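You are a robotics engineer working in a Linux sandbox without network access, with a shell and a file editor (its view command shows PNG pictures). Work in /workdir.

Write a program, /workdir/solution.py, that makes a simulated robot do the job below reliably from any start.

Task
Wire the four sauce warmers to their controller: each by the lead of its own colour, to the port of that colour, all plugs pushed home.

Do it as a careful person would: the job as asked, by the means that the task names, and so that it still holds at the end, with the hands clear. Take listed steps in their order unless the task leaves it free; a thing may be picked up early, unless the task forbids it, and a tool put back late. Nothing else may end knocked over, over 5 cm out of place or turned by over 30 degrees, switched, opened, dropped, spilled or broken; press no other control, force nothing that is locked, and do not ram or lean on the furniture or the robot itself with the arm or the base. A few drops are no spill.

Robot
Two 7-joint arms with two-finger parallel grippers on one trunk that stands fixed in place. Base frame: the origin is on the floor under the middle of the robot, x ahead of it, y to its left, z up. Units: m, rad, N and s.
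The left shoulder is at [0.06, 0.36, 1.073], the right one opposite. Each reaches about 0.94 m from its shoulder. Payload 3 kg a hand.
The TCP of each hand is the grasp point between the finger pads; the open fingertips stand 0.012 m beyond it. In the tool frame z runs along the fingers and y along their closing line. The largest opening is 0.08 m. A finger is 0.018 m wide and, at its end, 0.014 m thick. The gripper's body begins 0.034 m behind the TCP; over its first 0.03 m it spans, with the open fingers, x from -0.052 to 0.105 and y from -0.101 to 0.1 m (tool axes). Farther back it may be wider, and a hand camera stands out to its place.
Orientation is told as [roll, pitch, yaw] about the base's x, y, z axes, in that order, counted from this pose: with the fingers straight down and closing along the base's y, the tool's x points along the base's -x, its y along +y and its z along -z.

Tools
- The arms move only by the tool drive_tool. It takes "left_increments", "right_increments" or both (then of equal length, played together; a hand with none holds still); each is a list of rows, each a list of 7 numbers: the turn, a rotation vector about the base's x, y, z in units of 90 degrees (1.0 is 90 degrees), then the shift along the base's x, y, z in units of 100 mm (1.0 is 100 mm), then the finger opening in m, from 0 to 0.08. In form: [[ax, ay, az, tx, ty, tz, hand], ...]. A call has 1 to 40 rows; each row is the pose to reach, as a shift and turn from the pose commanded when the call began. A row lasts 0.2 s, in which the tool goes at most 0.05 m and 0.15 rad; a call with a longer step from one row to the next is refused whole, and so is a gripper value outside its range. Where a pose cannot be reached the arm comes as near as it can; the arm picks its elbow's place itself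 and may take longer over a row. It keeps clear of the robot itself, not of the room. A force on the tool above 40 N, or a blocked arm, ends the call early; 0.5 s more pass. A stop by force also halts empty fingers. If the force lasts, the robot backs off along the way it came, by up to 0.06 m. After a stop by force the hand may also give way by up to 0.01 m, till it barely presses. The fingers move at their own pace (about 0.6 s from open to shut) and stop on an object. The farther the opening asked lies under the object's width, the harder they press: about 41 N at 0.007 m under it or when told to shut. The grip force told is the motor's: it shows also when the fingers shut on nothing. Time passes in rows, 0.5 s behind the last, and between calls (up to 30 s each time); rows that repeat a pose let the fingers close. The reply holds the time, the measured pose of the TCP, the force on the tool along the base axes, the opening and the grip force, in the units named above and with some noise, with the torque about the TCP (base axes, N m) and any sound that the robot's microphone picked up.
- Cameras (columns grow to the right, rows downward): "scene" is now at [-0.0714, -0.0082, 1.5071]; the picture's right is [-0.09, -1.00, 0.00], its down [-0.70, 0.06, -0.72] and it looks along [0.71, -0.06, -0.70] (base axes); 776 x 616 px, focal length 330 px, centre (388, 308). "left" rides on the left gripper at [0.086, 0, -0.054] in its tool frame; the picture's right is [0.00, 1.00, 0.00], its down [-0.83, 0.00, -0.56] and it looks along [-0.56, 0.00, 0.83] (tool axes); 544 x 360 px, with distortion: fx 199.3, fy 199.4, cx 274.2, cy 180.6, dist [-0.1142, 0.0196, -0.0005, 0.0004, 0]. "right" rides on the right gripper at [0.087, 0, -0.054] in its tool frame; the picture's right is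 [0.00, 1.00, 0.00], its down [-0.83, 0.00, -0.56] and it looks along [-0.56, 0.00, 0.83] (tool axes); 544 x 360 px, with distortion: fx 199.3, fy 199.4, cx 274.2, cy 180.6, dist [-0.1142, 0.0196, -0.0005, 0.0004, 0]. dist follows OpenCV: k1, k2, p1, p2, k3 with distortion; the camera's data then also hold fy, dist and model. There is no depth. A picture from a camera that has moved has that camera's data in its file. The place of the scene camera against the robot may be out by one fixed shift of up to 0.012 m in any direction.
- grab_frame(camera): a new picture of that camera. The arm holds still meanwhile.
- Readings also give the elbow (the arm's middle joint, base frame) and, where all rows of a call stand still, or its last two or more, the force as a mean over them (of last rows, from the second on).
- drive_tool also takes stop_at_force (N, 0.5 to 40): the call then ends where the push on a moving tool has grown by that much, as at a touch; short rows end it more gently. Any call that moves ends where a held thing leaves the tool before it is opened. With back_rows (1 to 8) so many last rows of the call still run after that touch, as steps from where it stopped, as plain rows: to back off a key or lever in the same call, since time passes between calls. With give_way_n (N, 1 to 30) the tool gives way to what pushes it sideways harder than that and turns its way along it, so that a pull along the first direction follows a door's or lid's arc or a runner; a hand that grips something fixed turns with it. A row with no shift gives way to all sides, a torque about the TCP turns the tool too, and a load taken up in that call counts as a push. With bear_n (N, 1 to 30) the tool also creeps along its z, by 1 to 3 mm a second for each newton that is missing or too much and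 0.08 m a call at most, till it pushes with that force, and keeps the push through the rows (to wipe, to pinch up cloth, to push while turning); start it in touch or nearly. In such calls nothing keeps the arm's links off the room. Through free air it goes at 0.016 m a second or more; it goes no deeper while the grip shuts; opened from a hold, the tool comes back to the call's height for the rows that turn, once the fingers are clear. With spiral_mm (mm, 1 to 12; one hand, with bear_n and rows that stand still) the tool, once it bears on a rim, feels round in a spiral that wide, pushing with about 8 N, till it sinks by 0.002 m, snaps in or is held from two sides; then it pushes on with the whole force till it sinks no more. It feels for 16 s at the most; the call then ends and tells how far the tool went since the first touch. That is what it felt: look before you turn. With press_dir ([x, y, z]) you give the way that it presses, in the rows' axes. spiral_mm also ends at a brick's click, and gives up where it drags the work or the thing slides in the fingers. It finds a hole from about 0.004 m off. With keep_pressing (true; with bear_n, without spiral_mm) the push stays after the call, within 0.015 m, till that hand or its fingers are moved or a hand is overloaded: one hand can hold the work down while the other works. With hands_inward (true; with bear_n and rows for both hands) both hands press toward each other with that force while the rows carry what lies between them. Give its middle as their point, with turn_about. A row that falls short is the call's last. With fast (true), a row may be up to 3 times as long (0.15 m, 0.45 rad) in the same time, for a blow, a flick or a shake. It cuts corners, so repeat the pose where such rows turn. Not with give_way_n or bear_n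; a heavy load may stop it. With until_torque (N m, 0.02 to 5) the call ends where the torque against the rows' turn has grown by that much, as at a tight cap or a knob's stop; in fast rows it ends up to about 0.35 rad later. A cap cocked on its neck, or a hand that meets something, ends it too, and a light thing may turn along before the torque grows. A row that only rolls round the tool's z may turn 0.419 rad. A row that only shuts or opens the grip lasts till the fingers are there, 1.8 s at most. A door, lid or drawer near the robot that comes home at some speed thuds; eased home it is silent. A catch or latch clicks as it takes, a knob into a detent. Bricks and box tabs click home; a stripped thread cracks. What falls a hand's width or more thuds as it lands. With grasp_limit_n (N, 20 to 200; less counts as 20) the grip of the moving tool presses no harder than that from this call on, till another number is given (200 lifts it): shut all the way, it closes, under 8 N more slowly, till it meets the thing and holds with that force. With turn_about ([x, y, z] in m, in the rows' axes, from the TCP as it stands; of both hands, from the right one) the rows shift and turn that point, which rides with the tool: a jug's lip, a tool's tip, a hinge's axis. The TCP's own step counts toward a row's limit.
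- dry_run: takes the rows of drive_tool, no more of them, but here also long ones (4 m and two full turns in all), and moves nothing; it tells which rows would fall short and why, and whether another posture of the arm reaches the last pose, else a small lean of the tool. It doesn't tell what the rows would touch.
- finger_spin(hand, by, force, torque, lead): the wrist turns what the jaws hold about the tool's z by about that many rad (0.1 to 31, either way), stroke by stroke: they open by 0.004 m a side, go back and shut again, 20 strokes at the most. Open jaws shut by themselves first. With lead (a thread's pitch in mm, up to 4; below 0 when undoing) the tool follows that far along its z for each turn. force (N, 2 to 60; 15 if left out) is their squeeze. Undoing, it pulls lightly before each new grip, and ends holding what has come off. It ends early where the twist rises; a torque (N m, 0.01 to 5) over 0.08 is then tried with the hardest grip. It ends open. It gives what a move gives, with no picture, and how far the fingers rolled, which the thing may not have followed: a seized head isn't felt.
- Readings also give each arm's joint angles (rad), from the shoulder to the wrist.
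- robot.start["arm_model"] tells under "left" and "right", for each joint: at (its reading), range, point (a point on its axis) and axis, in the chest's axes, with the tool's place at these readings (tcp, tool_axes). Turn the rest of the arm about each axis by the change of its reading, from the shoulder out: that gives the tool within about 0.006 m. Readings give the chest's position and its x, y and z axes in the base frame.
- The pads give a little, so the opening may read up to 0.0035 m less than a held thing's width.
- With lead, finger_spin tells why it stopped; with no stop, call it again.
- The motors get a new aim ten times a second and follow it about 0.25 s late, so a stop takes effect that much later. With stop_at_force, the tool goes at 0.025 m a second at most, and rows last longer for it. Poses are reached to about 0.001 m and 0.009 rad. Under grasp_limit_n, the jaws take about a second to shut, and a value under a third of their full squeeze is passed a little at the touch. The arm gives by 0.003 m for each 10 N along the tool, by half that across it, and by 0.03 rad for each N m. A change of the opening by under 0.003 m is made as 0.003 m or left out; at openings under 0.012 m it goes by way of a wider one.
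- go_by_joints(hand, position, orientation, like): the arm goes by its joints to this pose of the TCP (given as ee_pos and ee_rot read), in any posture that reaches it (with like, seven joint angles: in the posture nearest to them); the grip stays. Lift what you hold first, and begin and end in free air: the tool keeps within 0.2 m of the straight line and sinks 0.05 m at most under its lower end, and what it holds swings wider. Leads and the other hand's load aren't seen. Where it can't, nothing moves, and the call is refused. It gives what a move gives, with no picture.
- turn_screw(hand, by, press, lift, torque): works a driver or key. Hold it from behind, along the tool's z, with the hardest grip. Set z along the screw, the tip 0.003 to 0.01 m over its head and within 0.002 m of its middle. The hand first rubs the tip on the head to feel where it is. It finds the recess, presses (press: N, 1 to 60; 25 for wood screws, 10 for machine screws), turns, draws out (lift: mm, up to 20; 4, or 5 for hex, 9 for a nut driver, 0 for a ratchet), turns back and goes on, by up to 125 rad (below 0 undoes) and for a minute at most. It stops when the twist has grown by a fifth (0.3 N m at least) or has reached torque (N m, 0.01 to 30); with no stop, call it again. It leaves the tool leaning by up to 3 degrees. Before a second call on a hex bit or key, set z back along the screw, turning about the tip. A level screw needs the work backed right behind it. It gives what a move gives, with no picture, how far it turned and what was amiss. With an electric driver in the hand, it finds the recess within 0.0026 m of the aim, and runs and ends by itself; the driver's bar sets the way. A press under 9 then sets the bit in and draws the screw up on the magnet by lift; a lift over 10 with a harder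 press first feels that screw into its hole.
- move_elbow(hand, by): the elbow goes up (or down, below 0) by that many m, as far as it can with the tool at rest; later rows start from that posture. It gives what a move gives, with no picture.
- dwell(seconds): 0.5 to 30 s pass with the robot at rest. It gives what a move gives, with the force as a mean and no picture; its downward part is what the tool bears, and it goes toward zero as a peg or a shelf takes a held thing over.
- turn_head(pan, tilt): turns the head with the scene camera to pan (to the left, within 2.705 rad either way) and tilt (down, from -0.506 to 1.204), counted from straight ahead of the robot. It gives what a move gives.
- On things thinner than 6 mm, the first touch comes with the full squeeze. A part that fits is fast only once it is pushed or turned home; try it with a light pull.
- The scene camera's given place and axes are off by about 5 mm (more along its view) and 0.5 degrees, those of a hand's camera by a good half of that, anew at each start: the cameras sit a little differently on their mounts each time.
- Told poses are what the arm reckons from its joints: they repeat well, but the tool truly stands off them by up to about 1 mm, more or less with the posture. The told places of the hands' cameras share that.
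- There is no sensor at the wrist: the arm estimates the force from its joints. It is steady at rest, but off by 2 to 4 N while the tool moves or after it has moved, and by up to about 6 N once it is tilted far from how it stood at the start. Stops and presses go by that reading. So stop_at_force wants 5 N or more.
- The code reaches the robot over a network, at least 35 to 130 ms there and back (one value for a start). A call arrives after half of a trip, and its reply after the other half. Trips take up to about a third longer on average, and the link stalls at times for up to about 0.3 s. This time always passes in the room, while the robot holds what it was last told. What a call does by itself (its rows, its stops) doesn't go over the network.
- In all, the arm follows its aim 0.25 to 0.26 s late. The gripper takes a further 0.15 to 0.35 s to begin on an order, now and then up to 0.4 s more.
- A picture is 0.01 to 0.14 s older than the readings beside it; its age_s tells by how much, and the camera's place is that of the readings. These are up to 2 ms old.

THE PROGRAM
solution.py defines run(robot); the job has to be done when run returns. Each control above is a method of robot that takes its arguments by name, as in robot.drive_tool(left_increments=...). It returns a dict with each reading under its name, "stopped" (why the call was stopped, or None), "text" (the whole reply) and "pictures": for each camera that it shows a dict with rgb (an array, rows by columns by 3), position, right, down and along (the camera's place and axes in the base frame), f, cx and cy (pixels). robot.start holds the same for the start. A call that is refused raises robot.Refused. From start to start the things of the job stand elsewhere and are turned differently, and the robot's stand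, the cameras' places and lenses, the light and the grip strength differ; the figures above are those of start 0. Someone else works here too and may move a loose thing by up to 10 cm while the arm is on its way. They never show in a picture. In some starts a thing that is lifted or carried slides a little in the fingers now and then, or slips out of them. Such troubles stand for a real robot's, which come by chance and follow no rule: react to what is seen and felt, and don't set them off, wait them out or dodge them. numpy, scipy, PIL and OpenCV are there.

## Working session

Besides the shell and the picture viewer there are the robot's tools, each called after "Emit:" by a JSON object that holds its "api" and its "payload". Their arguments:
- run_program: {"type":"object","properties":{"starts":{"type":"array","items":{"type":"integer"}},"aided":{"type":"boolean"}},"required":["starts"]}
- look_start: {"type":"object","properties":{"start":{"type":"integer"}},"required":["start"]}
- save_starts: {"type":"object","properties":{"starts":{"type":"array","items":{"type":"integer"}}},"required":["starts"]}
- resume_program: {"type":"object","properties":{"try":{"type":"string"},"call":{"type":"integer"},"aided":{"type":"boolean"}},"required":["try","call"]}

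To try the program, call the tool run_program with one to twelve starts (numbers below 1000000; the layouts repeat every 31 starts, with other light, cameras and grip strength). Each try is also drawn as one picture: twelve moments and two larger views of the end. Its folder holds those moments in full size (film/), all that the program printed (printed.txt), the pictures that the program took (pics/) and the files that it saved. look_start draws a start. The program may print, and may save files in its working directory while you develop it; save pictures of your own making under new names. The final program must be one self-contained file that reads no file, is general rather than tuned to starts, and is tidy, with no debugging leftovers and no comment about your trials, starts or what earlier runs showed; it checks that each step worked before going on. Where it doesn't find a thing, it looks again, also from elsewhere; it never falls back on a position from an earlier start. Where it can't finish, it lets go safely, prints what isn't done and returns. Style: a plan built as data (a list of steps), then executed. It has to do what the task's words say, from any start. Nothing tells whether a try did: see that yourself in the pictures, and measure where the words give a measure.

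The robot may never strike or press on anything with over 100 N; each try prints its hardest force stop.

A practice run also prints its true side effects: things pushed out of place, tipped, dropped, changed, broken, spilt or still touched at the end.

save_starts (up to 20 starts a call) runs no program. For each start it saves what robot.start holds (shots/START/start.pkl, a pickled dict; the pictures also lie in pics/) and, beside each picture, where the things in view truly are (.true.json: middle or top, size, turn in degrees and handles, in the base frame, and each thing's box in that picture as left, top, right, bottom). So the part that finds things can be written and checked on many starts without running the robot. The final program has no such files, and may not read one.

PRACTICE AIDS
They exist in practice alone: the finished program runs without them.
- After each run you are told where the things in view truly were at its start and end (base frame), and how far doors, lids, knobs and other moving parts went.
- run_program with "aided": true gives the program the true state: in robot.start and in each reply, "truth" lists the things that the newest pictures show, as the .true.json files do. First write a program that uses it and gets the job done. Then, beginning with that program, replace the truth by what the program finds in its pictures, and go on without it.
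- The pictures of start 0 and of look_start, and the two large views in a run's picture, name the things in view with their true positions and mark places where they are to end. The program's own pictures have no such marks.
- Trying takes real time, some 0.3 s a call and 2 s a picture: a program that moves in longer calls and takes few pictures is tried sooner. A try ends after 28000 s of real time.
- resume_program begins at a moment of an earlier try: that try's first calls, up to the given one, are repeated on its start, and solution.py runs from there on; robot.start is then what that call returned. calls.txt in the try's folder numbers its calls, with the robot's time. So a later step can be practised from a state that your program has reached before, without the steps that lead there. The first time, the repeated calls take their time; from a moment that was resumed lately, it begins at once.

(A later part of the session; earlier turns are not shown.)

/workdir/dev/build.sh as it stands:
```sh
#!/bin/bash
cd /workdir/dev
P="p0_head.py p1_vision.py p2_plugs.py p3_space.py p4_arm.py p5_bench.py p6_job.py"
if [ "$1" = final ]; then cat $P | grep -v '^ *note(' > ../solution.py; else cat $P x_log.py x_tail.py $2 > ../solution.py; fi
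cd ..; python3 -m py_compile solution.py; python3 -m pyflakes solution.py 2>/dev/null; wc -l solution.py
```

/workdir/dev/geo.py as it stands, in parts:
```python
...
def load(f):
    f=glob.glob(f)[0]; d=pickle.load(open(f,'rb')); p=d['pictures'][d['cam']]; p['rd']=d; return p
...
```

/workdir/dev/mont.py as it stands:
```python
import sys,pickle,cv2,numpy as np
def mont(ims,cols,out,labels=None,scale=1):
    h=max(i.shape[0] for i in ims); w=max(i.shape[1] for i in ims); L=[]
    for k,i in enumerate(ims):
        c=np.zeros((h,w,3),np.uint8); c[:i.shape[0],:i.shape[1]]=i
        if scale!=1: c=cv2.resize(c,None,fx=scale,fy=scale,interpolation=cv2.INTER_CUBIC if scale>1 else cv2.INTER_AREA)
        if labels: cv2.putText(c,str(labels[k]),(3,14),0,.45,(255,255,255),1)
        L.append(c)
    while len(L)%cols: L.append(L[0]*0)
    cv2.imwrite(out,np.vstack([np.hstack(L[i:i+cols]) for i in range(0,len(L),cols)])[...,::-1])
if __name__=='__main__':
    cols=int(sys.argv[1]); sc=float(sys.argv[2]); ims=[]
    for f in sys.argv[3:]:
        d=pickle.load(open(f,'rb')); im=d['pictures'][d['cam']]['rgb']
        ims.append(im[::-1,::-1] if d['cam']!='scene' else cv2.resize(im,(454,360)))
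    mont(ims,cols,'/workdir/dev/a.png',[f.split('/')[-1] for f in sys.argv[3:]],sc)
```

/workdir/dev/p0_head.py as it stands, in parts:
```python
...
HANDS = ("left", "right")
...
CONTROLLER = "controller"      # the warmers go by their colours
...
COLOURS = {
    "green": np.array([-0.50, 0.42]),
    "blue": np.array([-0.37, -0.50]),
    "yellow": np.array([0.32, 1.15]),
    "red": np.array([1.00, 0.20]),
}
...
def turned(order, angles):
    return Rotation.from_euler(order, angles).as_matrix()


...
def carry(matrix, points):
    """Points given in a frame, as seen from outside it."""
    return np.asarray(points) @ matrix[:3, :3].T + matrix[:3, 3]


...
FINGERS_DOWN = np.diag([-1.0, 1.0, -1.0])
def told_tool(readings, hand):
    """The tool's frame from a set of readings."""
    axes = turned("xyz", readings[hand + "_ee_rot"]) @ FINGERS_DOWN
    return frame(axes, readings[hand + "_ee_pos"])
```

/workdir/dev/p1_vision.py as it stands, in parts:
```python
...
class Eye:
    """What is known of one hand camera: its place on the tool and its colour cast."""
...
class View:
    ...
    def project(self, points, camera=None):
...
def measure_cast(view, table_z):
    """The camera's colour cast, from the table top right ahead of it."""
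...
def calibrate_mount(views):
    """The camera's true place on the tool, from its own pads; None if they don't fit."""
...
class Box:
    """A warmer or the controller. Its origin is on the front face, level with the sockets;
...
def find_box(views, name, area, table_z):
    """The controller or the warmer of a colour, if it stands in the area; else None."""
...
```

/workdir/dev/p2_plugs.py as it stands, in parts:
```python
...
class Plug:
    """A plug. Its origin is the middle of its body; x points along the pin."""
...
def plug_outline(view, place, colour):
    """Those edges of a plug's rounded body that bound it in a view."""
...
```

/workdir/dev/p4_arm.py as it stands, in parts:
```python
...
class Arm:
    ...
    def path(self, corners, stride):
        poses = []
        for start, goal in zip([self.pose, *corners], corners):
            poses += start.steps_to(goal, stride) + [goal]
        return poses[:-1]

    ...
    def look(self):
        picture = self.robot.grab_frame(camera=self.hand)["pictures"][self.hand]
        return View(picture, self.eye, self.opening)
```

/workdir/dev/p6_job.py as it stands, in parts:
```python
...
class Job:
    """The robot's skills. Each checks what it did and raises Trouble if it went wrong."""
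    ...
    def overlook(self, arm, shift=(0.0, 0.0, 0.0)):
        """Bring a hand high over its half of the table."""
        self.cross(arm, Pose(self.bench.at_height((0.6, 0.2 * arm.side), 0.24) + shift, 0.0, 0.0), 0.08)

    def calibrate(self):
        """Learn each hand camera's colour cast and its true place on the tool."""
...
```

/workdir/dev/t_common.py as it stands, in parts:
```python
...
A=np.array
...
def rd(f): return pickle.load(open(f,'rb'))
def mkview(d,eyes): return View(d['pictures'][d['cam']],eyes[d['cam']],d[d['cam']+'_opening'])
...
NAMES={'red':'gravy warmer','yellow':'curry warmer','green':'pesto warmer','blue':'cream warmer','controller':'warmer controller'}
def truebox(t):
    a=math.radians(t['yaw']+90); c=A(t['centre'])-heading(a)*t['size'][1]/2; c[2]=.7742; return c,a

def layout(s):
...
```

```bash
cd /workdir/runs && for s in 0 1 20 4 2 3 5 7 10; do echo == $s; grep -v "^  #" 013_start$s/log.txt | grep "^held\|^hover\|gap0\|SNAP\|^BOX" | sed -E 's/ +/ /g; s/\[ /[/g' | cut -c1-110 | grep -v " end " | head -14; done; python3 - <<'E'
import pickle,glob
d=pickle.load(open(sorted(glob.glob('/workdir/runs/013_start20/p0*'))[12],'rb'))
for t in d['truth']:
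    if 'yellow' in t['name']: print(t)
E
```

```text
== 0
hover yellow[623.4 144.3 747.6] y270 p-5.7 0.7887
held yellow[3.5 -0. -10.6] y0 p-5.7 -> yellow[3.6 0.3 -11.2] y0 p-5.2
held yellow[3.6 0.3 -11.2] y0 p0.0 -> yellow[3.5 -0.1 -11. ] y0 p-4.1
BOX the yellow port slow True [780.9 -56.2 774.7] y10.6 [781. -56. 774.6] y10.6 0.9373 roll 0.0000
 gap0 [-86. 66. 3.]
 slow 5 hand [12.1 -0.3 0.7] F [-7.5 2.8 4.1] box [0. 0.] plug [12. -0. 0.] SNAP 
held yellow[3.5 -0.1 -11. ] y0 p0.0 -> yellow[3.6 -0.2 -11. ] y-0 p-1.9
BOX the yellow port down True [783. -55.4 774.6] y9.9 [782.6 -55.3 774.9] y9.9 0.9375 roll 0.0000
 gap0 [-87. 66. 3.]
 down 5 hand [12.1 0.2 0.1] F [-9.6 6.4 2.1] box [0. 0.] plug [12. -0. 0.] SNAP 
held yellow[3.6 -0.2 -11. ] y-0 p0.0 -> yellow[3.5 -0.3 -10.9] y-0 p-2.8
BOX the yellow port fast True [783.1 -55.5 774.6] y9.8 [782.7 -55.4 774.8] y9.8 0.9380 roll 0.0000
 gap0 [-87. 65. 3.]
 fast hand [19.3 0.4 0.2] F [-13.7 4.1 4.8] box [5. -2.] plug [19. 1. 0.] SNAP 
== 1
hover yellow[541.2 144.3 744.2] y271 p7.2 0.8571
held yellow[2.6 -0. -12.3] y0 p7.2 -> yellow[2.5 -0.1 -12.8] y-0 p-18.9
held yellow[2.5 -0.1 -12.8] y-0 p0.0 -> yellow[2.5 0. -13.7] y-0 p-16.7
BOX the yellow port slow True [768.4 -2.2 773.4] y5.5 [768. -2.2 773.7] y5.5 0.9004 roll 0.0000
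 gap0 [-86. 66. 6.]
 slow 6 hand [13.1 0.6 -2.7] F [-5.8 2. -1.4] box [1. -0.] plug [13. 1. -3.] SNAP 
held yellow[2.5 0. -13.7] y-0 p0.0 -> yellow[2.6 0.1 -13.7] y-0 p-17.1
BOX the yellow port down True [772.4 0.8 773.3] y3.4 [771.8 1.1 773.8] y3.6 0.8853 roll 0.0000
 gap0 [-88. 66. 7.]
held yellow[2.6 0.1 -13.7] y-0 p0.0 -> yellow[2.7 0. -14.2] y0 p-18.6
BOX the yellow port fast False [771.8 1.1 773.8] y3.6 [777.1 2.8 775. ] y2.2 0.1873 roll 0.0000
 gap0 [-99. 67. 8.]
held yellow[2.7 0. -14.2] y0 p0.0 -> yellow[2.9 0.1 -10.2] y-0 p-3.5
BOX the yellow warmer slow True [745.4 190.4 772.9] y1.1 [744.9 190.4 773.3] y0.9 0.6837 roll 0.0000
== 20
hover yellow[553.5 151.6 746.4] y235 p1.2 0.9429
held yellow[3.7 -0. -9.3] y0 p1.2 -> yellow[3.6 0.6 -9.4] y0 p-2.3
held yellow[3.6 0.6 -9.4] y0 p0.0 -> yellow[3.4 0.3 -13.9] y-0 p-21.7
BOX the yellow port slow True [764.1 47.2 773.6] y-0.9 [763.8 47.3 773.9] y-0.8 0.8876 roll 0.0000
 gap0 [-86. 67. 8.]
held yellow[3.4 0.3 -13.9] y-0 p0.0 -> yellow[3.4 -0.1 -15. ] y0 p-22.3
BOX the yellow port down False [763.8 47.3 773.9] y-0.8 [778.3 42.2 774.1] y-9.0 0.3429 roll 0.0000
 gap0 [-89. 54. 9.]
held yellow[3.4 -0.1 -15. ] y0 p0.0 -> yellow[3.6 0. -15. ] y0 p-22.5
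BOX the yellow port fast False [778.3 42.2 774.1] y-9.0 [791.2 35.1 774.1] y-18.2 0.2679 roll 0.0000
 gap0 [-88. 38. 9.]
held yellow[3.6 0. -15. ] y0 p0.0 -> yellow[3.6 0.1 -10.8] y0 p9.3
BOX the yellow warmer slow True [804.1 222.8 772.4] y5.6 [803.5 222.8 772.8] y5.6 0.6733 roll 0.0000
 gap0 [-95. 0. -34.]
== 4
hover yellow[538.1 130. 746. ] y253 p1.1 0.9714
held yellow[3.6 -0. -10. ] y0 p1.1 -> yellow[3.8 -0.3 -9.6] y-0 p-1.8
held yellow[3.8 -0.3 -9.6] y-0 p0.0 -> yellow[4.4 -0. -9.7] y-0 p-3.5
BOX the yellow port slow True [760.8 1.5 773.5] y4.3 [760.6 1.7 773.7] y4.4 0.8922 roll 0.0000
 gap0 [-87. 67. 3.]
 slow 6 hand [12.8 -0.5 0. ] F [-9.5 0.1 2.4] box [0. 0.] plug [13. -1. 0.] SNAP 
held yellow[4.4 -0. -9.7] y-0 p0.0 -> yellow[4.2 0.3 -13.6] y-0 p-17.7
BOX the yellow port down True [764.3 3.8 773.5] y2.7 [763.9 4. 773.8] y2.8 0.9286 roll 0.0000
 gap0 [-86. 66. 6.]
 down 6 hand [12.6 -0.2 -3.1] F [-9.1 3. 0. ] box [1. -0.] plug [13. -1. -3.] SNAP 
held yellow[4.2 0.3 -13.6] y-0 p0.0 -> yellow[4.1 0.2 -13.6] y0 p-18.3
BOX the yellow port fast True [764.2 4.3 773.5] y2.5 [763.9 4.3 773.8] y2.6 0.9170 roll 0.0000
 gap0 [-87. 66. 7.]
 fast hand [21.1 1.7 -3.9] F [-8. 3.4 -1.5] box [5. -0.] plug [21. 2. -4.] SNAP 
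== 2
hover yellow[544.2 118.8 748.1] y294 p0.7 0.9429
held yellow[2.4 0. -8.8] y0 p0.7 -> yellow[3. -0.6 -9.4] y-0 p-0.9
held yellow[3. -0.6 -9.4] y-0 p0.0 -> yellow[3.1 -0.2 -10.9] y-0 p-11.8
BOX the yellow port slow True [771.9 4.1 773.6] y-2.0 [771.8 4. 773.8] y-2.0 0.9048 roll 0.0000
 gap0 [-84. 66. 2.]
 slow 6 hand [10.3 -0.6 0.9] F [-18.5 3.2 4.3] box [0. 0.] plug [10. -1. 1.] SNAP 
== 3
hover yellow[626.4 121.3 746.2] y306 p1.9 0.9429
held yellow[2.6 0. -9.4] y0 p1.9 -> yellow[2.2 0. -9. ] y-0 p-3.5
held yellow[2.2 0. -9. ] y-0 p0.0 -> yellow[1.8 0. -9. ] y-0 p-7.1
BOX the yellow port slow True [779.5 -50.3 773.7] y7.3 [779. -50. 774.1] y7.4 0.9164 roll 0.0000
 gap0 [-86. 66. 3.]
 slow 7 hand [12.9 -0.4 0.1] F [-17.2 4.4 3.2] box [0. 0.] plug [12. 0. 0.] SNAP 
== 5
hover yellow[693.9 84.7 747.2] y298 p0.9 0.9296
held yellow[2.4 -0. -9.5] y0 p0.9 -> yellow[2.8 -0.9 -10.2] y-0 p0.0
held yellow[2.8 -0.9 -10.2] y-0 p0.0 -> yellow[3.3 0. -10.1] y-0 p-1.9
BOX the yellow port slow True [787.5 91.7 774.3] y5.1 [787.3 91.9 774.5] y5.1 0.8921 roll 0.0000
 gap0 [-87. 65. 3.]
 slow 8 hand [15.1 2.1 0.1] F [-16.2 5. 2.4] box [3. -0.] plug [15. 2. 0.] SNAP 
held yellow[3.3 0. -10.1] y-0 p0.0 -> yellow[3.9 0.1 -13.5] y0 p-5.1
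BOX the yellow port down False [787.3 91.9 774.5] y5.1 [793.4 83.8 772.3] y4.8 0.0764 roll 0.0000
 gap0 [-76. 65. 4.]
== 7
hover yellow[585.8 138.2 745.1] y294 p1.8 0.8286
held yellow[3.3 0. -10.7] y0 p1.8 -> yellow[4.1 0. -9.4] y0 p0.0
held yellow[4.1 0. -9.4] y0 p0.0 -> yellow[4.4 0.5 -9.5] y0 p-2.7
BOX the yellow port slow True [710.6 51.9 772.5] y-3.4 [710.6 51.9 772.5] y-3.4 0.9197 roll 0.0000
 gap0 [-86. 66. 2.]
 slow 6 hand [11.5 0.6 0.6] F [-14.9 2.2 7.9] box [0. 0.] plug [12. 1. 1.] SNAP 
== 10
hover yellow[603.1 71.9 746.6] y233 p3.9 0.9286
held yellow[3.7 0. -9.9] y0 p3.9 -> yellow[3.5 0.3 -10.1] y0 p-3.9
held yellow[3.5 0.3 -10.1] y0 p0.0 -> yellow[4.2 -0. -10.3] y0 p1.1
BOX the yellow port slow True [771.9 -102.2 774.2] y-1.2 [771.7 -102.2 774.4] y-1.3 0.8809 roll 0.0000
 gap0 [-87. 65. 4.]
 slow 6 hand [11.9 -0.1 -0.5] F [-13.3 3.5 -1.5] box [0. -1.] plug [12. 0. -1.] SNAP 
{'name': 'yellow lead', 'centre': [0.583, 0.185, 0.748], 'corners': [[0.487, 0.207, 0.741], [0.694, 0.115, 0.773], [0.694, 0.115, 0.773], [0.495, 0.244, 0.742]], 'top_z': 0.773}
{'name': 'yellow plug', 'centre': [0.716, 0.115, 0.774], 'size': [0.013, 0.013, 0.048], 'yaw': -143.0, 'tilt': 90, 'foot_top_z': [0.767, 0.78]}
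{'name': 'yellow plug', 'centre': [0.593, 0.122, 0.746], 'size': [0.013, 0.013, 0.048], 'yaw': -53.0, 'tilt': 90, 'foot_top_z': [0.74, 0.753]}
```

```bash
cd /workdir/dev && cat > t_held_data.py <<'E'
# collect held-plug pictures with truth
from t_common import *
import re,os
out=[]
for run in sorted(glob.glob('/workdir/runs/01[2-9]_start*')+glob.glob('/workdir/runs/0[2-9]*_start*')):
    fs=sorted(glob.glob(run+'/p[0-9]*.pkl'))
    if len(fs)<7: continue
    s=int(run.split('start')[1])
    D=[rd(f) for f in fs[:12]]
    eyes={}
    for h in HANDS:
        mine=[d for d in D if d['cam']==h]
        e=Eye({**mine[0],'pictures':{h:mine[0]['pictures'][h]}},h); eyes[h]=e
        m=calibrate_mount([mkview(d,eyes) for d in mine[:2]])
        if m is not None: e.mount=m
        e.cast=measure_cast(mkview(mine[2],eyes),.74)
    pickle.dump({h:(e.told_mount,e.mount,e.cast) for h,e in eyes.items()},open(run+'/eyes.pkl','wb'))
    for f in fs:
        d=rd(f); h=d['cam']
        if h=='scene' or not .0105<d[h+'_opening']<.0135 or not d.get('truth'): continue
        tool=told_tool(d,h)
        P=[t for t in d['truth'] if 'plug' in t['name'] and np.linalg.norm(A(t['centre'])-tool[:3,3])<.02]
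        if P: out.append((f,P[0]))
pickle.dump(out,open('held.pkl','wb')); print(len(out))
E
cat >> t_common.py <<'E'
def eyes_of(f):
    import os
    E={}
    for h,(a,b,c) in rd((f if os.path.isdir(f) else os.path.dirname(f))+'/eyes.pkl').items():
        e=Eye.__new__(Eye); e.told_mount,e.mount,e.cast=a,b,c; E[h]=e
    return E
E
python3 t_held_data.py; python3 - <<'E'
import sys; sys.path.insert(0,'/workdir/dev')
from t_common import *
H=rd('/workdir/dev/held.pkl')
for f,t in H:
    if '013_start20' in f or '013_start4/' in f or '013_start1/' in f:
        d=rd(f); h=d['cam']; tool=told_tool(d,h)
        if abs(d[h+'_wrist_force'][0])>3.5: continue
        print(f[14:35], np.round(np.linalg.inv(tool[:3,:3]@FINGERS_DOWN@turned('y',.3))@(A(t['centre'])-tool[:3,3])*1000,1), t['tilt'], t['foot_top_z'], d[h+'_ee_rot'][1], t['yaw'])
E
```

```text
495
013_start1/p013__left [ 1.9  0.1 -9.5] 90 [0.74, 0.753] -0.302 -149.0
013_start1/p014__left [  1.9  -0.3 -10.4] 90 [0.816, 0.829] -0.297 -46.0
013_start1/p015__left [  1.5  -0.  -10. ] 90 [0.769, 0.783] -0.298 7.0
013_start1/p016__left [ 2.3 -0.4 -9.9] 90 [0.771, 0.784] -0.302 -49.0
013_start1/p022__left [  2.1   0.4 -10.1] 90 [0.771, 0.784] -0.3 -3.0
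013_start1/p023__left [ 2.2 -0.5 -9.6] 90 [0.816, 0.829] -0.302 0.0
013_start1/p024__left [  2.1  -0.3 -10.2] 89 [0.77, 0.783] -0.297 -21.0
013_start1/p025__left [  1.6   0.2 -10.2] 90 [0.772, 0.785] -0.306 56.0
013_start1/p032__left [  0.9  -0.1 -10. ] 90 [0.77, 0.783] -0.305 160.0
013_start1/p033__left [  1.3   0.3 -10.1] 90 [0.816, 0.829] -0.298 -83.0
013_start1/p034__left [  1.6  -0.4 -10.4] 90 [0.772, 0.785] -0.299 -86.0
013_start1/p035__left [  1.9  -0.2 -10.2] 90 [0.773, 0.786] -0.306 -172.0
013_start1/p036__left [ 1.3 -0.1 -9.5] 90 [0.772, 0.786] -0.306 -176.0
013_start1/p037__left [ 1.9 -0.1 -9.9] 90 [0.772, 0.786] -0.305 -175.0
013_start1/p038__left [  1.9  -0.2 -10.3] 90 [0.815, 0.828] -0.293 27.0
013_start1/p039__left [  1.4   0.1 -10.4] 90 [0.771, 0.784] -0.302 -111.0
013_start1/p040__left [ 1.7  0.7 -9.6] 90 [0.766, 0.779] -0.302 -108.0
013_start1/p046__left [  1.4  -0.5 -10.1] 90 [0.767, 0.78] -0.304 -154.0
013_start1/p047__left [ 1.3  0.1 -9.6] 90 [0.812, 0.825] -0.295 -31.0
013_start1/p048__left [ 1.5  0.4 -9.8] 90 [0.767, 0.781] -0.306 142.0
013_start1/p049__left [ 1.6  0.5 -9.4] 90 [0.767, 0.78] -0.3 -135.0
013_start1/p053__left [  1.    0.5 -10. ] 90 [0.765, 0.778] -0.3 -138.0
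013_start1/p054__left [ 1.8  0.5 -9.9] 90 [0.813, 0.826] -0.295 -63.0
013_start1/p055__left [ 1.7 -0.1 -9.4] 90 [0.767, 0.78] -0.303 -154.0
013_start1/p056__left [ 1.2  0.2 -9.8] 90 [0.767, 0.781] -0.302 145.0
013_start1/p058__left [  1.4   0.5 -10.1] 90 [0.768, 0.781] -0.297 121.0
013_start20/p011__lef [ 3.2 -0.2 -8.7] 90 [0.74, 0.753] -0.295 113.0
013_start20/p012__lef [ 3.4  0.3 -8.8] 90 [0.813, 0.826] -0.302 -150.0
013_start20/p013__lef [ 3.2  0.5 -8.8] 90 [0.767, 0.78] -0.3 -143.0
013_start20/p014__lef [ 3.8  0.7 -9. ] 90 [0.772, 0.785] -0.3 153.0
013_start20/p021__lef [ 1.9  0.3 -9. ] 93 [0.771, 0.787] -0.295 177.0
013_start20/p022__lef [ 2.5  0.4 -9.3] 94 [0.815, 0.831] -0.295 177.0
013_start20/p023__lef [ 2.9  0.4 -9.5] 94 [0.771, 0.787] -0.304 178.0
013_start20/p024__lef [ 2.4 -0.4 -8.8] 94 [0.771, 0.788] -0.304 177.0
013_start20/p031__lef [ 2.2  0.4 -8.9] 95 [0.77, 0.787] -0.302 176.0
013_start20/p032__lef [ 2.1  0.5 -8.5] 95 [0.816, 0.833] -0.298 174.0
013_start20/p033__lef [ 2.2 -0.5 -9.5] 95 [0.772, 0.789] -0.3 168.0
013_start20/p034__lef [ 2.6 -0.5 -8.8] 95 [0.772, 0.789] -0.3 159.0
013_start20/p036__lef [-2.   1.1 -8.5] 101 [0.77, 0.792] -0.3 162.0
013_start20/p037__lef [-2.3  0.2 -8.2] 101 [0.815, 0.837] -0.302 -177.0
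013_start20/p038__lef [-2.1  0.3 -8.7] 101 [0.768, 0.79] -0.302 -174.0
013_start20/p039__lef [-1.5  0.  -8.7] 101 [0.764, 0.785] -0.3 -174.0
013_start20/p046__lef [-3.7  0.1 -8.3] 107 [0.762, 0.788] -0.297 -173.0
013_start20/p047__lef [-3.2 -0.1 -9. ] 107 [0.807, 0.833] -0.299 -174.0
013_start20/p048__lef [-3.6 -0.6 -9.7] 107 [0.761, 0.787] -0.306 -175.0
013_start20/p049__lef [-3.1  0.6 -8.7] 107 [0.763, 0.789] -0.297 -173.0
013_start20/p050__lef [-3.1  0.5 -8.3] 107 [0.763, 0.789] -0.297 -173.0
013_start20/p056__lef [-3.7  0.7 -8.9] 109 [0.759, 0.787] -0.297 -173.0
013_start20/p057__lef [-3.1  0.4 -9.1] 109 [0.807, 0.835] -0.297 -173.0
013_start20/p058__lef [-3.9  0.5 -8.3] 109 [0.762, 0.789] -0.303 -173.0
013_start20/p059__lef [-2.7  0.1 -9. ] 109 [0.762, 0.79] -0.302 -174.0
013_start20/p061__lef [-4.   0.3 -8.9] 110 [0.762, 0.79] -0.298 -173.0
013_start4/p011__left [ 3.7 -0.1 -9. ] 90 [0.74, 0.753] -0.296 -180.0
013_start4/p012__left [ 3.  -0.7 -9.4] 90 [0.812, 0.825] -0.302 -106.0
013_start4/p013__left [ 3.5 -0.4 -9.9] 90 [0.767, 0.78] -0.3 -135.0
013_start4/p014__left [ 3.8 -0.3 -9.6] 90 [0.767, 0.78] -0.298 -100.0
013_start4/p020__left [ 3.7 -0.2 -9.9] 90 [0.767, 0.781] -0.298 -157.0
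013_start4/p021__left [  4.   -0.2 -10.2] 90 [0.812, 0.825] -0.3 -164.0
013_start4/p022__left [ 4.1 -0.5 -9.4] 91 [0.767, 0.781] -0.306 -139.0
013_start4/p023__left [  3.5  -0.4 -10. ] 90 [0.771, 0.784] -0.297 -167.0
013_start4/p024__left [  5.3  -0.3 -10.7] 89 [0.768, 0.781] -0.288 -12.0
013_start4/p028__left [ 3.2 -0.  -9.8] 90 [0.769, 0.782] -0.297 -5.0
013_start4/p029__left [ 3.2 -0.5 -9.4] 90 [0.816, 0.83] -0.297 -4.0
013_start4/p030__left [ 3.6 -0.3 -9.2] 90 [0.771, 0.784] -0.297 -1.0
013_start4/p031__left [ 3.  -0.1 -9.7] 90 [0.771, 0.784] -0.305 -135.0
013_start4/p033__left [ 2.8 -0.7 -9.3] 90 [0.771, 0.784] -0.302 -68.0
013_start4/p034__left [  2.7  -0.6 -10. ] 89 [0.816, 0.829] -0.297 -36.0
013_start4/p035__left [ 3.5 -0.6 -8.9] 90 [0.771, 0.784] -0.305 38.0
013_start4/p036__left [ 3.  -0.1 -9.7] 90 [0.77, 0.784] -0.302 -67.0
013_start4/p041__left [ 3.  -0.7 -9.9] 89 [0.77, 0.784] -0.302 -21.0
013_start4/p042__left [  3.1  -1.  -10.1] 89 [0.814, 0.829] -0.297 9.0
013_start4/p043__left [ 2.9 -0.4 -9.3] 89 [0.771, 0.785] -0.304 -21.0
013_start4/p044__left [ 3.   0.2 -9.7] 88 [0.77, 0.784] -0.293 -12.0
013_start4/p049__left [ 3.1 -0.4 -9.2] 88 [0.768, 0.783] -0.295 -12.0
013_start4/p050__left [ 2.8 -0.  -9.7] 88 [0.815, 0.829] -0.295 6.0
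013_start4/p051__left [ 3.3 -0.5 -9.5] 89 [0.77, 0.784] -0.302 4.0
013_start4/p052__left [ 2.8 -0.2 -9.7] 89 [0.77, 0.784] -0.302 -18.0
013_start4/p054__left [ 2.3 -0.2 -9.9] 91 [0.77, 0.784] -0.302 -137.0
```

```bash
cd /workdir/dev && cat > t_held_show.py <<'E'
from t_common import *
H=rd('/workdir/dev/held.pkl')
want=sys.argv[1:]
ims=[];lab=[]
for f,t in H:
    if not any(w in f for w in want): continue
    d=rd(f); E=eyes_of(f); v=mkview(d,E); h=d['cam']
    yaw=Rotation.from_matrix(v.tool[:3,:3]@FINGERS_DOWN).as_euler('ZXY')[0]
    pl=Plug(t['name'].split()[0],A(t['centre']),yaw,0)
    c=v.project(v.tool[:3,3][None])[0]; x0,y0=int(c[0])-40,int(c[1])-70
    rgb=v.picture['rgb'][y0:y0+90,x0:x0+80]; rgb=(255*(rgb/255.)**.7).astype(np.uint8)
    im=cv2.resize(rgb,None,fx=4,fy=4,interpolation=cv2.INTER_CUBIC)
    for p in v.project(carry(pl.place,plug_outline(v,pl.place,pl.colour).points)): cv2.circle(im,(int((p[0]-x0+.5)*4),int((p[1]-y0+.5)*4)),1,(255,255,255),-1)
    ims.append(np.ascontiguousarray(im[::-1,::-1])); lab.append(f[14:34]+' %d'%t['tilt'])
mont(ims,6,'a.png',lab)
E
python3 t_held_show.py 013_start1/p013 013_start1/p014 013_start1/p015 013_start1/p039 013_start20/p011 013_start20/p012 013_start20/p013 013_start20/p048 013_start20/p047 013_start4/p022 013_start4/p021 013_start2/p013 012_start2/p064 012_start0/p014 012_start3/p073 012_start0/p148 012_start20/p024 013_start5/p013
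```

```text
(no output)
```

View /workdir/dev/a.png

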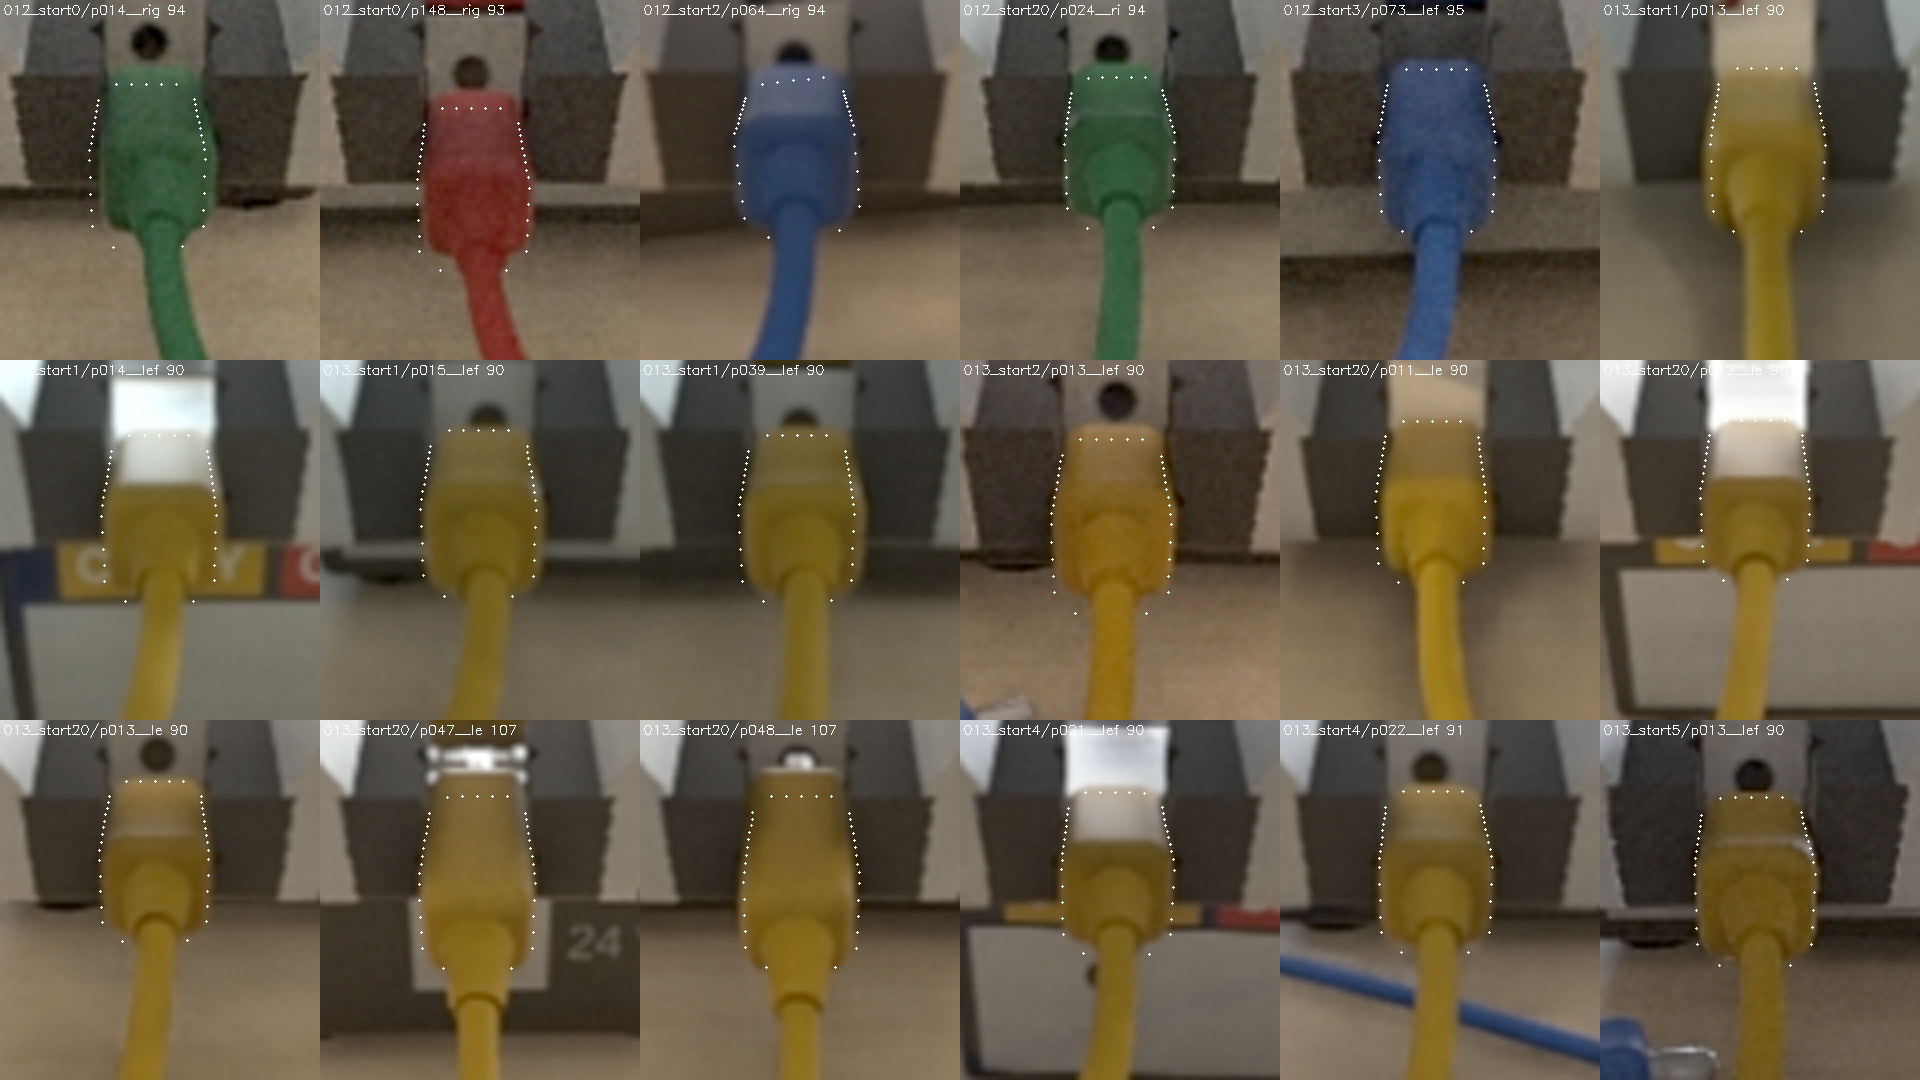

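```bash
cd /workdir/runs && for s in 2 3 5 7 10 4; do echo == $s; grep -v "^  #" 013_start$s/log.txt | grep "slow" | grep -v "^BOX\| end " | sed -E 's/ +/ /g; s/\[ /[/g; s/slow //; s/plug \[[^]]*\]//' | cut -c1-90 | head -26; done; grep -v "^  #" 013_start8/log.txt | head -3; ls 013_start8
```

```text
== 2
 0 hand [2.5 -0.6 0.6] F [-4.4 -0.7 1. ] box [0. 0.]  
 1 hand [3.2 -0.6 0.8] F [-8.6 0. 1.9] box [0. 0.]  
 2 hand [4.3 -0.7 0.7] F [-11.8 0.9 2.6] box [0. 0.]  
 3 hand [4.8 -0.6 0.6] F [-15.1 1.9 3.6] box [0. 0.]  
 4 hand [5.7 -0.7 0.7] F [-18.8 2.4 4.7] box [0. 0.]  
 5 hand [8.4 -0.5 0.9] F [-16.8 2.6 4.3] box [0. 0.]  
 6 hand [10.3 -0.6 0.9] F [-18.5 3.2 4.3] box [0. 0.]  SNAP 
 7 hand [11.5 -0.1 0.6] F [-20.5 4.2 4.8] box [1. 0.]  
 8 hand [13.1 0.3 0.6] F [-23. 6.4 7.2] box [2. 0.]  
 9 hand [15.4 0.5 0.5] F [-20.7 5.5 6.4] box [4. -1.]  
 10 hand [17. 1.1 0.4] F [-22.2 6.5 6.9] box [5. -1.]  
 out hand [-13.6 -1.9 0.1] F [10.3 -4. -3.1] box [-15. 4.]  
== 3
 0 hand [3.8 -0.1 0. ] F [-1.5 -0.7 -0.7] box [0. 0.]  
 1 hand [5.1 -0.2 0.1] F [-4.8 1.3 0.2] box [0. 0.]  
 2 hand [6.1 -0.1 0.3] F [-7.1 1. 0.9] box [0. 0.]  
 3 hand [7. -0.1 0.3] F [-9.6 1.9 1.9] box [0. 0.]  
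 4 hand [7.7 -0.3 0.3] F [-13.4 3.6 3.1] box [0. 0.]  
 5 hand [8.7 -0.3 0.2] F [-18.5 5.8 3.9] box [0. 0.]  
 6 hand [10.8 -0.1 0.4] F [-15.3 4.1 2.9] box [0. 0.]  
 7 hand [12.9 -0.4 0.1] F [-17.2 4.4 3.2] box [0. 0.]  SNAP 
 8 hand [13.4 -0.1 0.1] F [-20.9 5.7 4.2] box [0. 0.]  
 9 hand [15.7 0.6 0.2] F [-21.2 7.6 5.1] box [2. -0.]  
 10 hand [16.9 0.6 0.1] F [-22.8 8.5 6.1] box [3. -0.]  
 11 hand [20.1 1. -0.2] F [-22.6 9.2 5.9] box [5. -1.]  
 out hand [-12.3 -1.5 0. ] F [8.1 -6.6 -3.9] box [-14. 7.]  
== 5
 0 hand [3.5 0.8 0. ] F [-0.8 -0.8 -0.6] box [0. 0.]  
 1 hand [4.6 0.9 -0.1] F [-2.7 -0.7 -1.2] box [0. 0.]  
 2 hand [5.9 0.7 0.1] F [-7. 1.6 0. ] box [0. 0.]  
 3 hand [6.8 0.7 -0.1] F [-10. 2.1 0.2] box [0. 0.]  
 4 hand [7.4 0.5 0.1] F [-15.2 2.6 1.5] box [0. 0.]  
 5 hand [8.7 1. 0. ] F [-16.9 3.5 1.6] box [0. 0.]  
 6 hand [11.4 1.4 0.1] F [-15.6 3.6 2.2] box [1. -0.]  
 7 hand [13.3 1.7 0. ] F [-16.4 3.7 2.3] box [2. -0.]  
 8 hand [15.1 2.1 0.1] F [-16.2 5. 2.4] box [3. -0.]  SNAP 
 9 hand [16.7 2. -0.1] F [-17.9 5.6 3.2] box [3. -0.]  
 10 hand [19.4 2.4 -0.5] F [-16.9 4.8 1.3] box [4. -0.]  
 11 hand [20.4 2.9 -0.5] F [-19.1 6.6 2.2] box [5. -0.]  
 12 hand [24.5 2.6 -1. ] F [-12.6 5.8 -0.4] box [7. -1.]  
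 out hand [-9.7 -0.3 -0.5] F [9.4 -3.9 -6.9] box [-15. 6.]  
== 7
 0 hand [3.5 0.8 0.5] F [-3.3 1.1 3.4] box [0. 0.]  
 1 hand [4.3 0.5 0.2] F [-6. 1.2 3.8] box [0. 0.]  
 2 hand [5.5 0.7 0.6] F [-9.3 2.8 4.6] box [0. 0.]  
 3 hand [6.3 0.5 0.2] F [-12.3 2.4 4.8] box [0. 0.]  
 4 hand [6.9 0.6 0.4] F [-18. 2.1 5.7] box [0. 0.]  
 5 hand [7.7 0.6 0.5] F [-20.7 3. 6.3] box [0. 0.]  
 6 hand [11.5 0.6 0.6] F [-14.9 2.2 7.9] box [0. 0.]  SNAP 
 7 hand [11.5 0.6 0.7] F [-19.4 2.9 9.4] box [0. 0.]  
 8 hand [12.3 0.6 0.8] F [-24.7 3.4 10.4] box [0. 0.]  
 9 hand [15. 1. 0.3] F [-22. 2.8 8. ] box [1. 0.]  
 10 hand [16.5 1.4 0.2] F [-23.1 5.3 7.5] box [2. 0.]  
 out hand [-14.2 -1.2 0.2] F [9.5 -4.6 -3. ] box [-17. 6.]  
== 10
 0 hand [3.8 -0.3 -0.7] F [-1. 2.3 -2.3] box [0. -1.]  
 1 hand [4.7 -0.4 -0.5] F [-3.2 3.2 -1.3] box [0. -1.]  
 2 hand [6.1 -0.2 -0.5] F [-8.6 4.8 -2.1] box [0. -1.]  
 3 hand [6.8 -0.3 -0.5] F [-10.5 4.5 -1.3] box [0. -1.]  
 4 hand [7.7 -0.3 -0.4] F [-12.4 6.2 0.4] box [0. -1.]  
 5 hand [9.4 -0.3 -0.6] F [-11.7 6.1 0.3] box [0. -1.]  
 6 hand [11.9 -0.1 -0.5] F [-13.3 3.5 -1.5] box [0. -1.]  SNAP 
 7 hand [12.4 0.1 -0.7] F [-17.2 5.6 0. ] box [0. 0.]  
 8 hand [14.6 0.2 -0.5] F [-17.9 7.6 2.1] box [2. -1.]  
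 9 hand [16.8 0.9 -0.7] F [-17.8 8.2 1.6] box [3. -1.]  
 10 hand [19. 1.3 -0.7] F [-16.2 7. 2.3] box [4. -1.]  
 out hand [-14.8 -2.1 -0.7] F [9.4 -3.9 -4.6] box [-16. 5.]  
== 4
 0 hand [3.9 -0.3 0. ] F [0.3 -1.8 -0.7] box [0. 0.]  
 1 hand [5.5 -0.3 0.1] F [-1.5 -1.2 -0.3] box [0. 0.]  
 2 hand [7.1 -0.4 0.1] F [-4.1 -0.1 0.2] box [0. 0.]  
 3 hand [8.1 -0.3 -0.1] F [-5.8 0.1 1.1] box [0. 0.]  
 4 hand [8.9 -0.5 0.1] F [-9. 0.7 2.1] box [0. 0.]  
 5 hand [10.8 -0.4 0. ] F [-9. -0. 2.5] box [0. 0.]  
 6 hand [12.8 -0.5 0. ] F [-9.5 0.1 2.4] box [0. 0.]  SNAP 
 7 hand [13.1 -0.5 0. ] F [-14.9 1.4 3.5] box [0. 0.]  
 8 hand [13.8 -0.2 0.2] F [-20. 2.9 4.7] box [0. 0.]  
 9 hand [15.9 0.4 0.1] F [-20.2 3.2 4.1] box [2. 1.]  
 10 hand [18.5 1.2 -0.1] F [-19.7 4.2 4. ] box [3. 1.]  
 out hand [-15.9 0.1 0.3] F [1.5 0.1 -0.6] box [3. 1.]  
 0 hand [2.6 0.2 -0.4] F [-2. 0.2 -1.2] box [0. 0.]  
 1 hand [3.4 -0. -1.2] F [-6.4 0. -2.6] box [0. 0.]  
 2 hand [5.9 0.1 -2.4] F [-5.2 -0.2 -2.8] box [0. 0.]  
 3 hand [6.5 -0. -2.4] F [-7.3 0.2 -3.5] box [0. 0.]  
 4 hand [8. -0.2 -2.2] F [-11.2 0.8 -3.2] box [0. 0.]  
 5 hand [10.9 -0.1 -2.4] F [-8.3 1.1 -4.5] box [0. 0.]  SNAP 
 6 hand [11.9 -0. -2.6] F [-12.1 1. -3.4] box [0. 0.]  
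 7 hand [12.2 -0.1 -2.6] F [-17.3 1.3 -2.2] box [0. 0.]  
 8 hand [13.6 -0.5 -2.5] F [-17.9 1.4 -1.5] box [2. -0.]  
 9 hand [15.9 -0.7 -2.4] F [-17.5 1.5 -1. ] box [4. -0.]  
 out hand [-18. 0.2 0.2] F [-0.6 0.9 -0.4] box [3. -0.]  
Traceback (most recent call last):
  File "solution.py", line 1400, in run
    try: _run(_SPY)
calls.txt
eyes.pkl
film
film.png
log.txt
p001__left.pkl
p002__left.pkl
p003__left.pkl
p004__right.pkl
p005__right.pkl
p006__right.pkl
p007__left.pkl
p008__right.pkl
p009__right.pkl
p010__left.pkl
p011__left.pkl
p012__right.pkl
pics
printed.txt
solution.py
```

```bash
cd /workdir/dev
python3 mont.py 3 1.1 ../runs/013_start8/p007* ../runs/013_start8/p008* ../runs/013_start8/p009* ../runs/013_start8/p010* ../runs/013_start8/p011* ../runs/013_start8/p012*
python3 - <<'E'
import sys; sys.path.insert(0,'/workdir/dev')
from t_common import *
R='/workdir/runs/013_start8'; E=eyes_of(R)
print({h:e.cast for h,e in E.items()})
for a,b in ((7,8),(9,10),(11,12)):
    V=[mkview(rd(glob.glob(R+'/p%03d*'%k)[0]),E) for k in (a,b)]
    print([(n,(lambda b: None if b is None else (np.round(b.origin*1000),round(math.degrees(b.yaw))))(find_box(V,n,(0.6,1.05,-.65,.65),.74))) for n in (CONTROLLER,*COLOURS)])
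print({k:(np.round(b.origin*1000),round(math.degrees(b.yaw))) for k,b in layout(8)[0].items()})
E
```

```text
{'left': array([0.1, 0. ]), 'right': array([-0.,  0.])}
[('controller', (array([ 742., -110.,  776.]), 1)), ('green', (array([ 702., -300.,  775.]), -3)), ('blue', None), ('yellow', (array([751.,  86., 774.]), -5)), ('red', (array([766., 232., 774.]), 9))]
[('controller', (array([ 742., -110.,  776.]), 1)), ('green', (array([ 705., -301.,  774.]), -1)), ('blue', None), ('yellow', (array([751.,  85., 774.]), -5)), ('red', (array([766., 232., 774.]), 11))]
[('controller', (array([ 742., -109.,  775.]), 1)), ('green', (array([ 702., -300.,  775.]), -2)), ('blue', None), ('yellow', (array([751.,  87., 774.]), -5)), ('red', (array([766., 233., 774.]), 9))]
{'red': (array([765., 233., 774.]), 9), 'yellow': (array([750.,  88., 774.]), -6)}
```

View /workdir/dev/a.png

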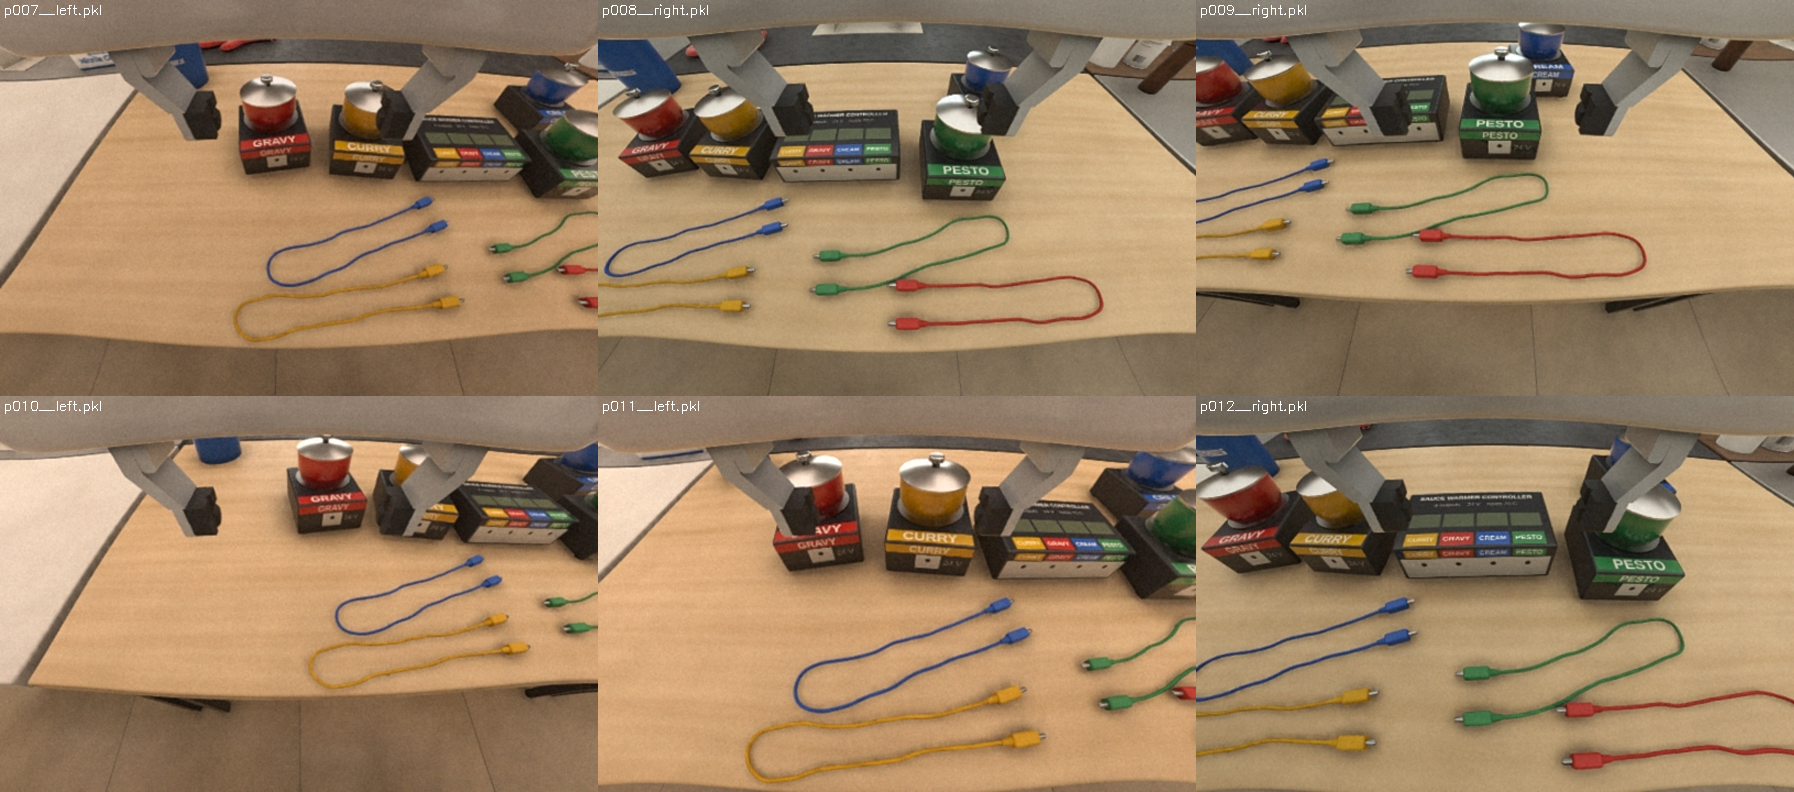

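```bash
cd /workdir/dev && cat > t_layouts.py <<'E'
from t_common import *
L={}
for s in range(31):
    boxes,plugs=layout(s)
    for run in sorted(glob.glob(f'/workdir/runs/*_start{s}')):
        for f in sorted(glob.glob(run+'/p0*.pkl'))[:10]:
            for t in rd(f).get('truth') or []:
                for c,n in NAMES.items():
                    if t['name']==n and c not in boxes: boxes[c]=Box((c,) if c!='controller' else ('yellow','red','blue','green'),*truebox(t))
    L[s]=({c:(b.colours,b.origin,b.yaw) for c,b in boxes.items()},[(p.colour,p.origin,p.yaw) for p in plugs])
    print(s,len(plugs),' '.join('%s(%d,%d,%d)'%(c[0],*(boxes[c].origin[:2]*1000),math.degrees(boxes[c].yaw)) if c in boxes else '---'+c for c in ('red','yellow','controller','green','blue')))
pickle.dump(L,open('layouts.pkl','wb'))
E
python3 t_layouts.py
```

```text
0 8 r(786,288,6) y(794,140,0) c(778,-54,10) g(854,-237,1) ---blue
1 8 r(717,323,5) y(745,190,0) c(767,-1,5) g(835,-173,-11) b(842,-335,-28)
2 8 r(699,326,0) y(752,184,-1) c(770,5,-2) g(766,-195,0) b(799,-333,-9)
3 8 r(787,285,-1) y(795,137,3) c(778,-49,7) g(782,-241,6) b(792,-383,4)
4 8 r(789,332,13) y(768,196,2) c(760,1,4) g(778,-186,0) ---blue
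5 8 r(794,435,0) y(772,276,7) c(786,92,5) g(764,-84,2) b(806,-247,-17)
6 8 r(860,373,5) y(774,243,-4) c(769,45,4) g(769,-153,3) b(822,-292,-3)
7 8 r(708,384,5) y(762,230,1) c(710,52,-4) g(726,-136,-1) b(751,-268,-6)
8 8 r(764,232,9) y(750,87,-6) c(742,-108,1) g(703,-299,-2) ---blue
9 8 r(765,381,17) y(774,237,3) c(773,48,-3) g(742,-140,-1) b(809,-293,-13)
10 8 r(801,241,-3) y(812,82,0) c(771,-100,-1) g(791,-287,5) b(764,-442,-13)
11 8 ---red ---yellow ---controller g(794,-90,0) b(787,-220,-4)
12 8 r(745,385,0) y(760,239,0) ---controller g(748,-133,1) b(800,-283,0)
13 8 r(805,373,22) y(801,222,11) c(731,45,-5) g(727,-150,4) b(759,-278,-31)
14 8 r(733,288,14) y(734,141,6) ---controller g(748,-235,1) ---blue
15 8 r(767,331,-1) y(781,188,3) c(751,-4,3) g(740,-193,-5) b(833,-335,-8)
16 8 ---red y(776,219,6) c(721,46,-2) g(735,-132,-6) b(745,-276,-12)
17 8 r(747,272,10) y(727,126,6) c(767,-49,-7) g(757,-239,-4) b(790,-385,-21)
18 8 r(822,329,-2) y(797,181,-1) ---controller g(748,-182,-1) b(753,-325,-13)
19 8 r(767,274,6) y(774,143,-5) ---controller g(801,-243,-3) b(788,-390,4)
20 8 r(773,376,23) y(802,223,5) c(763,48,-1) g(799,-129,-8) b(743,-284,-8)
21 8 r(760,338,-2) y(770,181,2) c(779,3,-5) g(740,-186,3) ---blue
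22 8 r(718,322,5) y(747,167,7) ---controller g(741,-187,-5) ---blue
23 8 r(730,320,22) y(705,180,4) c(719,3,0) g(747,-184,6) b(735,-334,7)
24 8 r(775,376,5) y(794,240,0) c(772,53,6) g(785,-133,7) ---blue
25 8 ---red y(764,234,-2) c(748,50,-5) g(742,-133,-4) b(750,-279,-13)
26 8 ---red y(724,197,-7) c(713,3,3) g(697,-185,-4) b(855,-309,-5)
27 8 ---red y(705,194,-4) c(715,-5,4) g(721,-180,1) b(764,-321,3)
28 8 r(780,288,13) y(835,131,11) c(778,-50,5) g(760,-233,-7) b(805,-388,-17)
29 8 r(774,280,11) y(727,132,0) c(744,-45,0) g(749,-231,1) b(755,-362,-26)
30 8 ---red y(792,238,-3) c(772,55,-4) g(744,-130,-1) b(792,-279,-6)
```

```bash
cd /workdir/dev && cat > e_over.py <<'E'

def _run(spy):
    job = Job(spy); bench = job.bench
    job.calibrate()
    for shift in ((0, 0, 0), (0.02, 0.2, 0.0), (0.12, 0.2, 0.04), (0.0, 0.05, 0.08)):
        for arm in job.arms:
            spy.tag = 'over'
            job.overlook(arm, np.array(shift) * [1, arm.side, 1]); arm.look()
E
./build.sh dev e_over.py
```

```text
1410 solution.py
```

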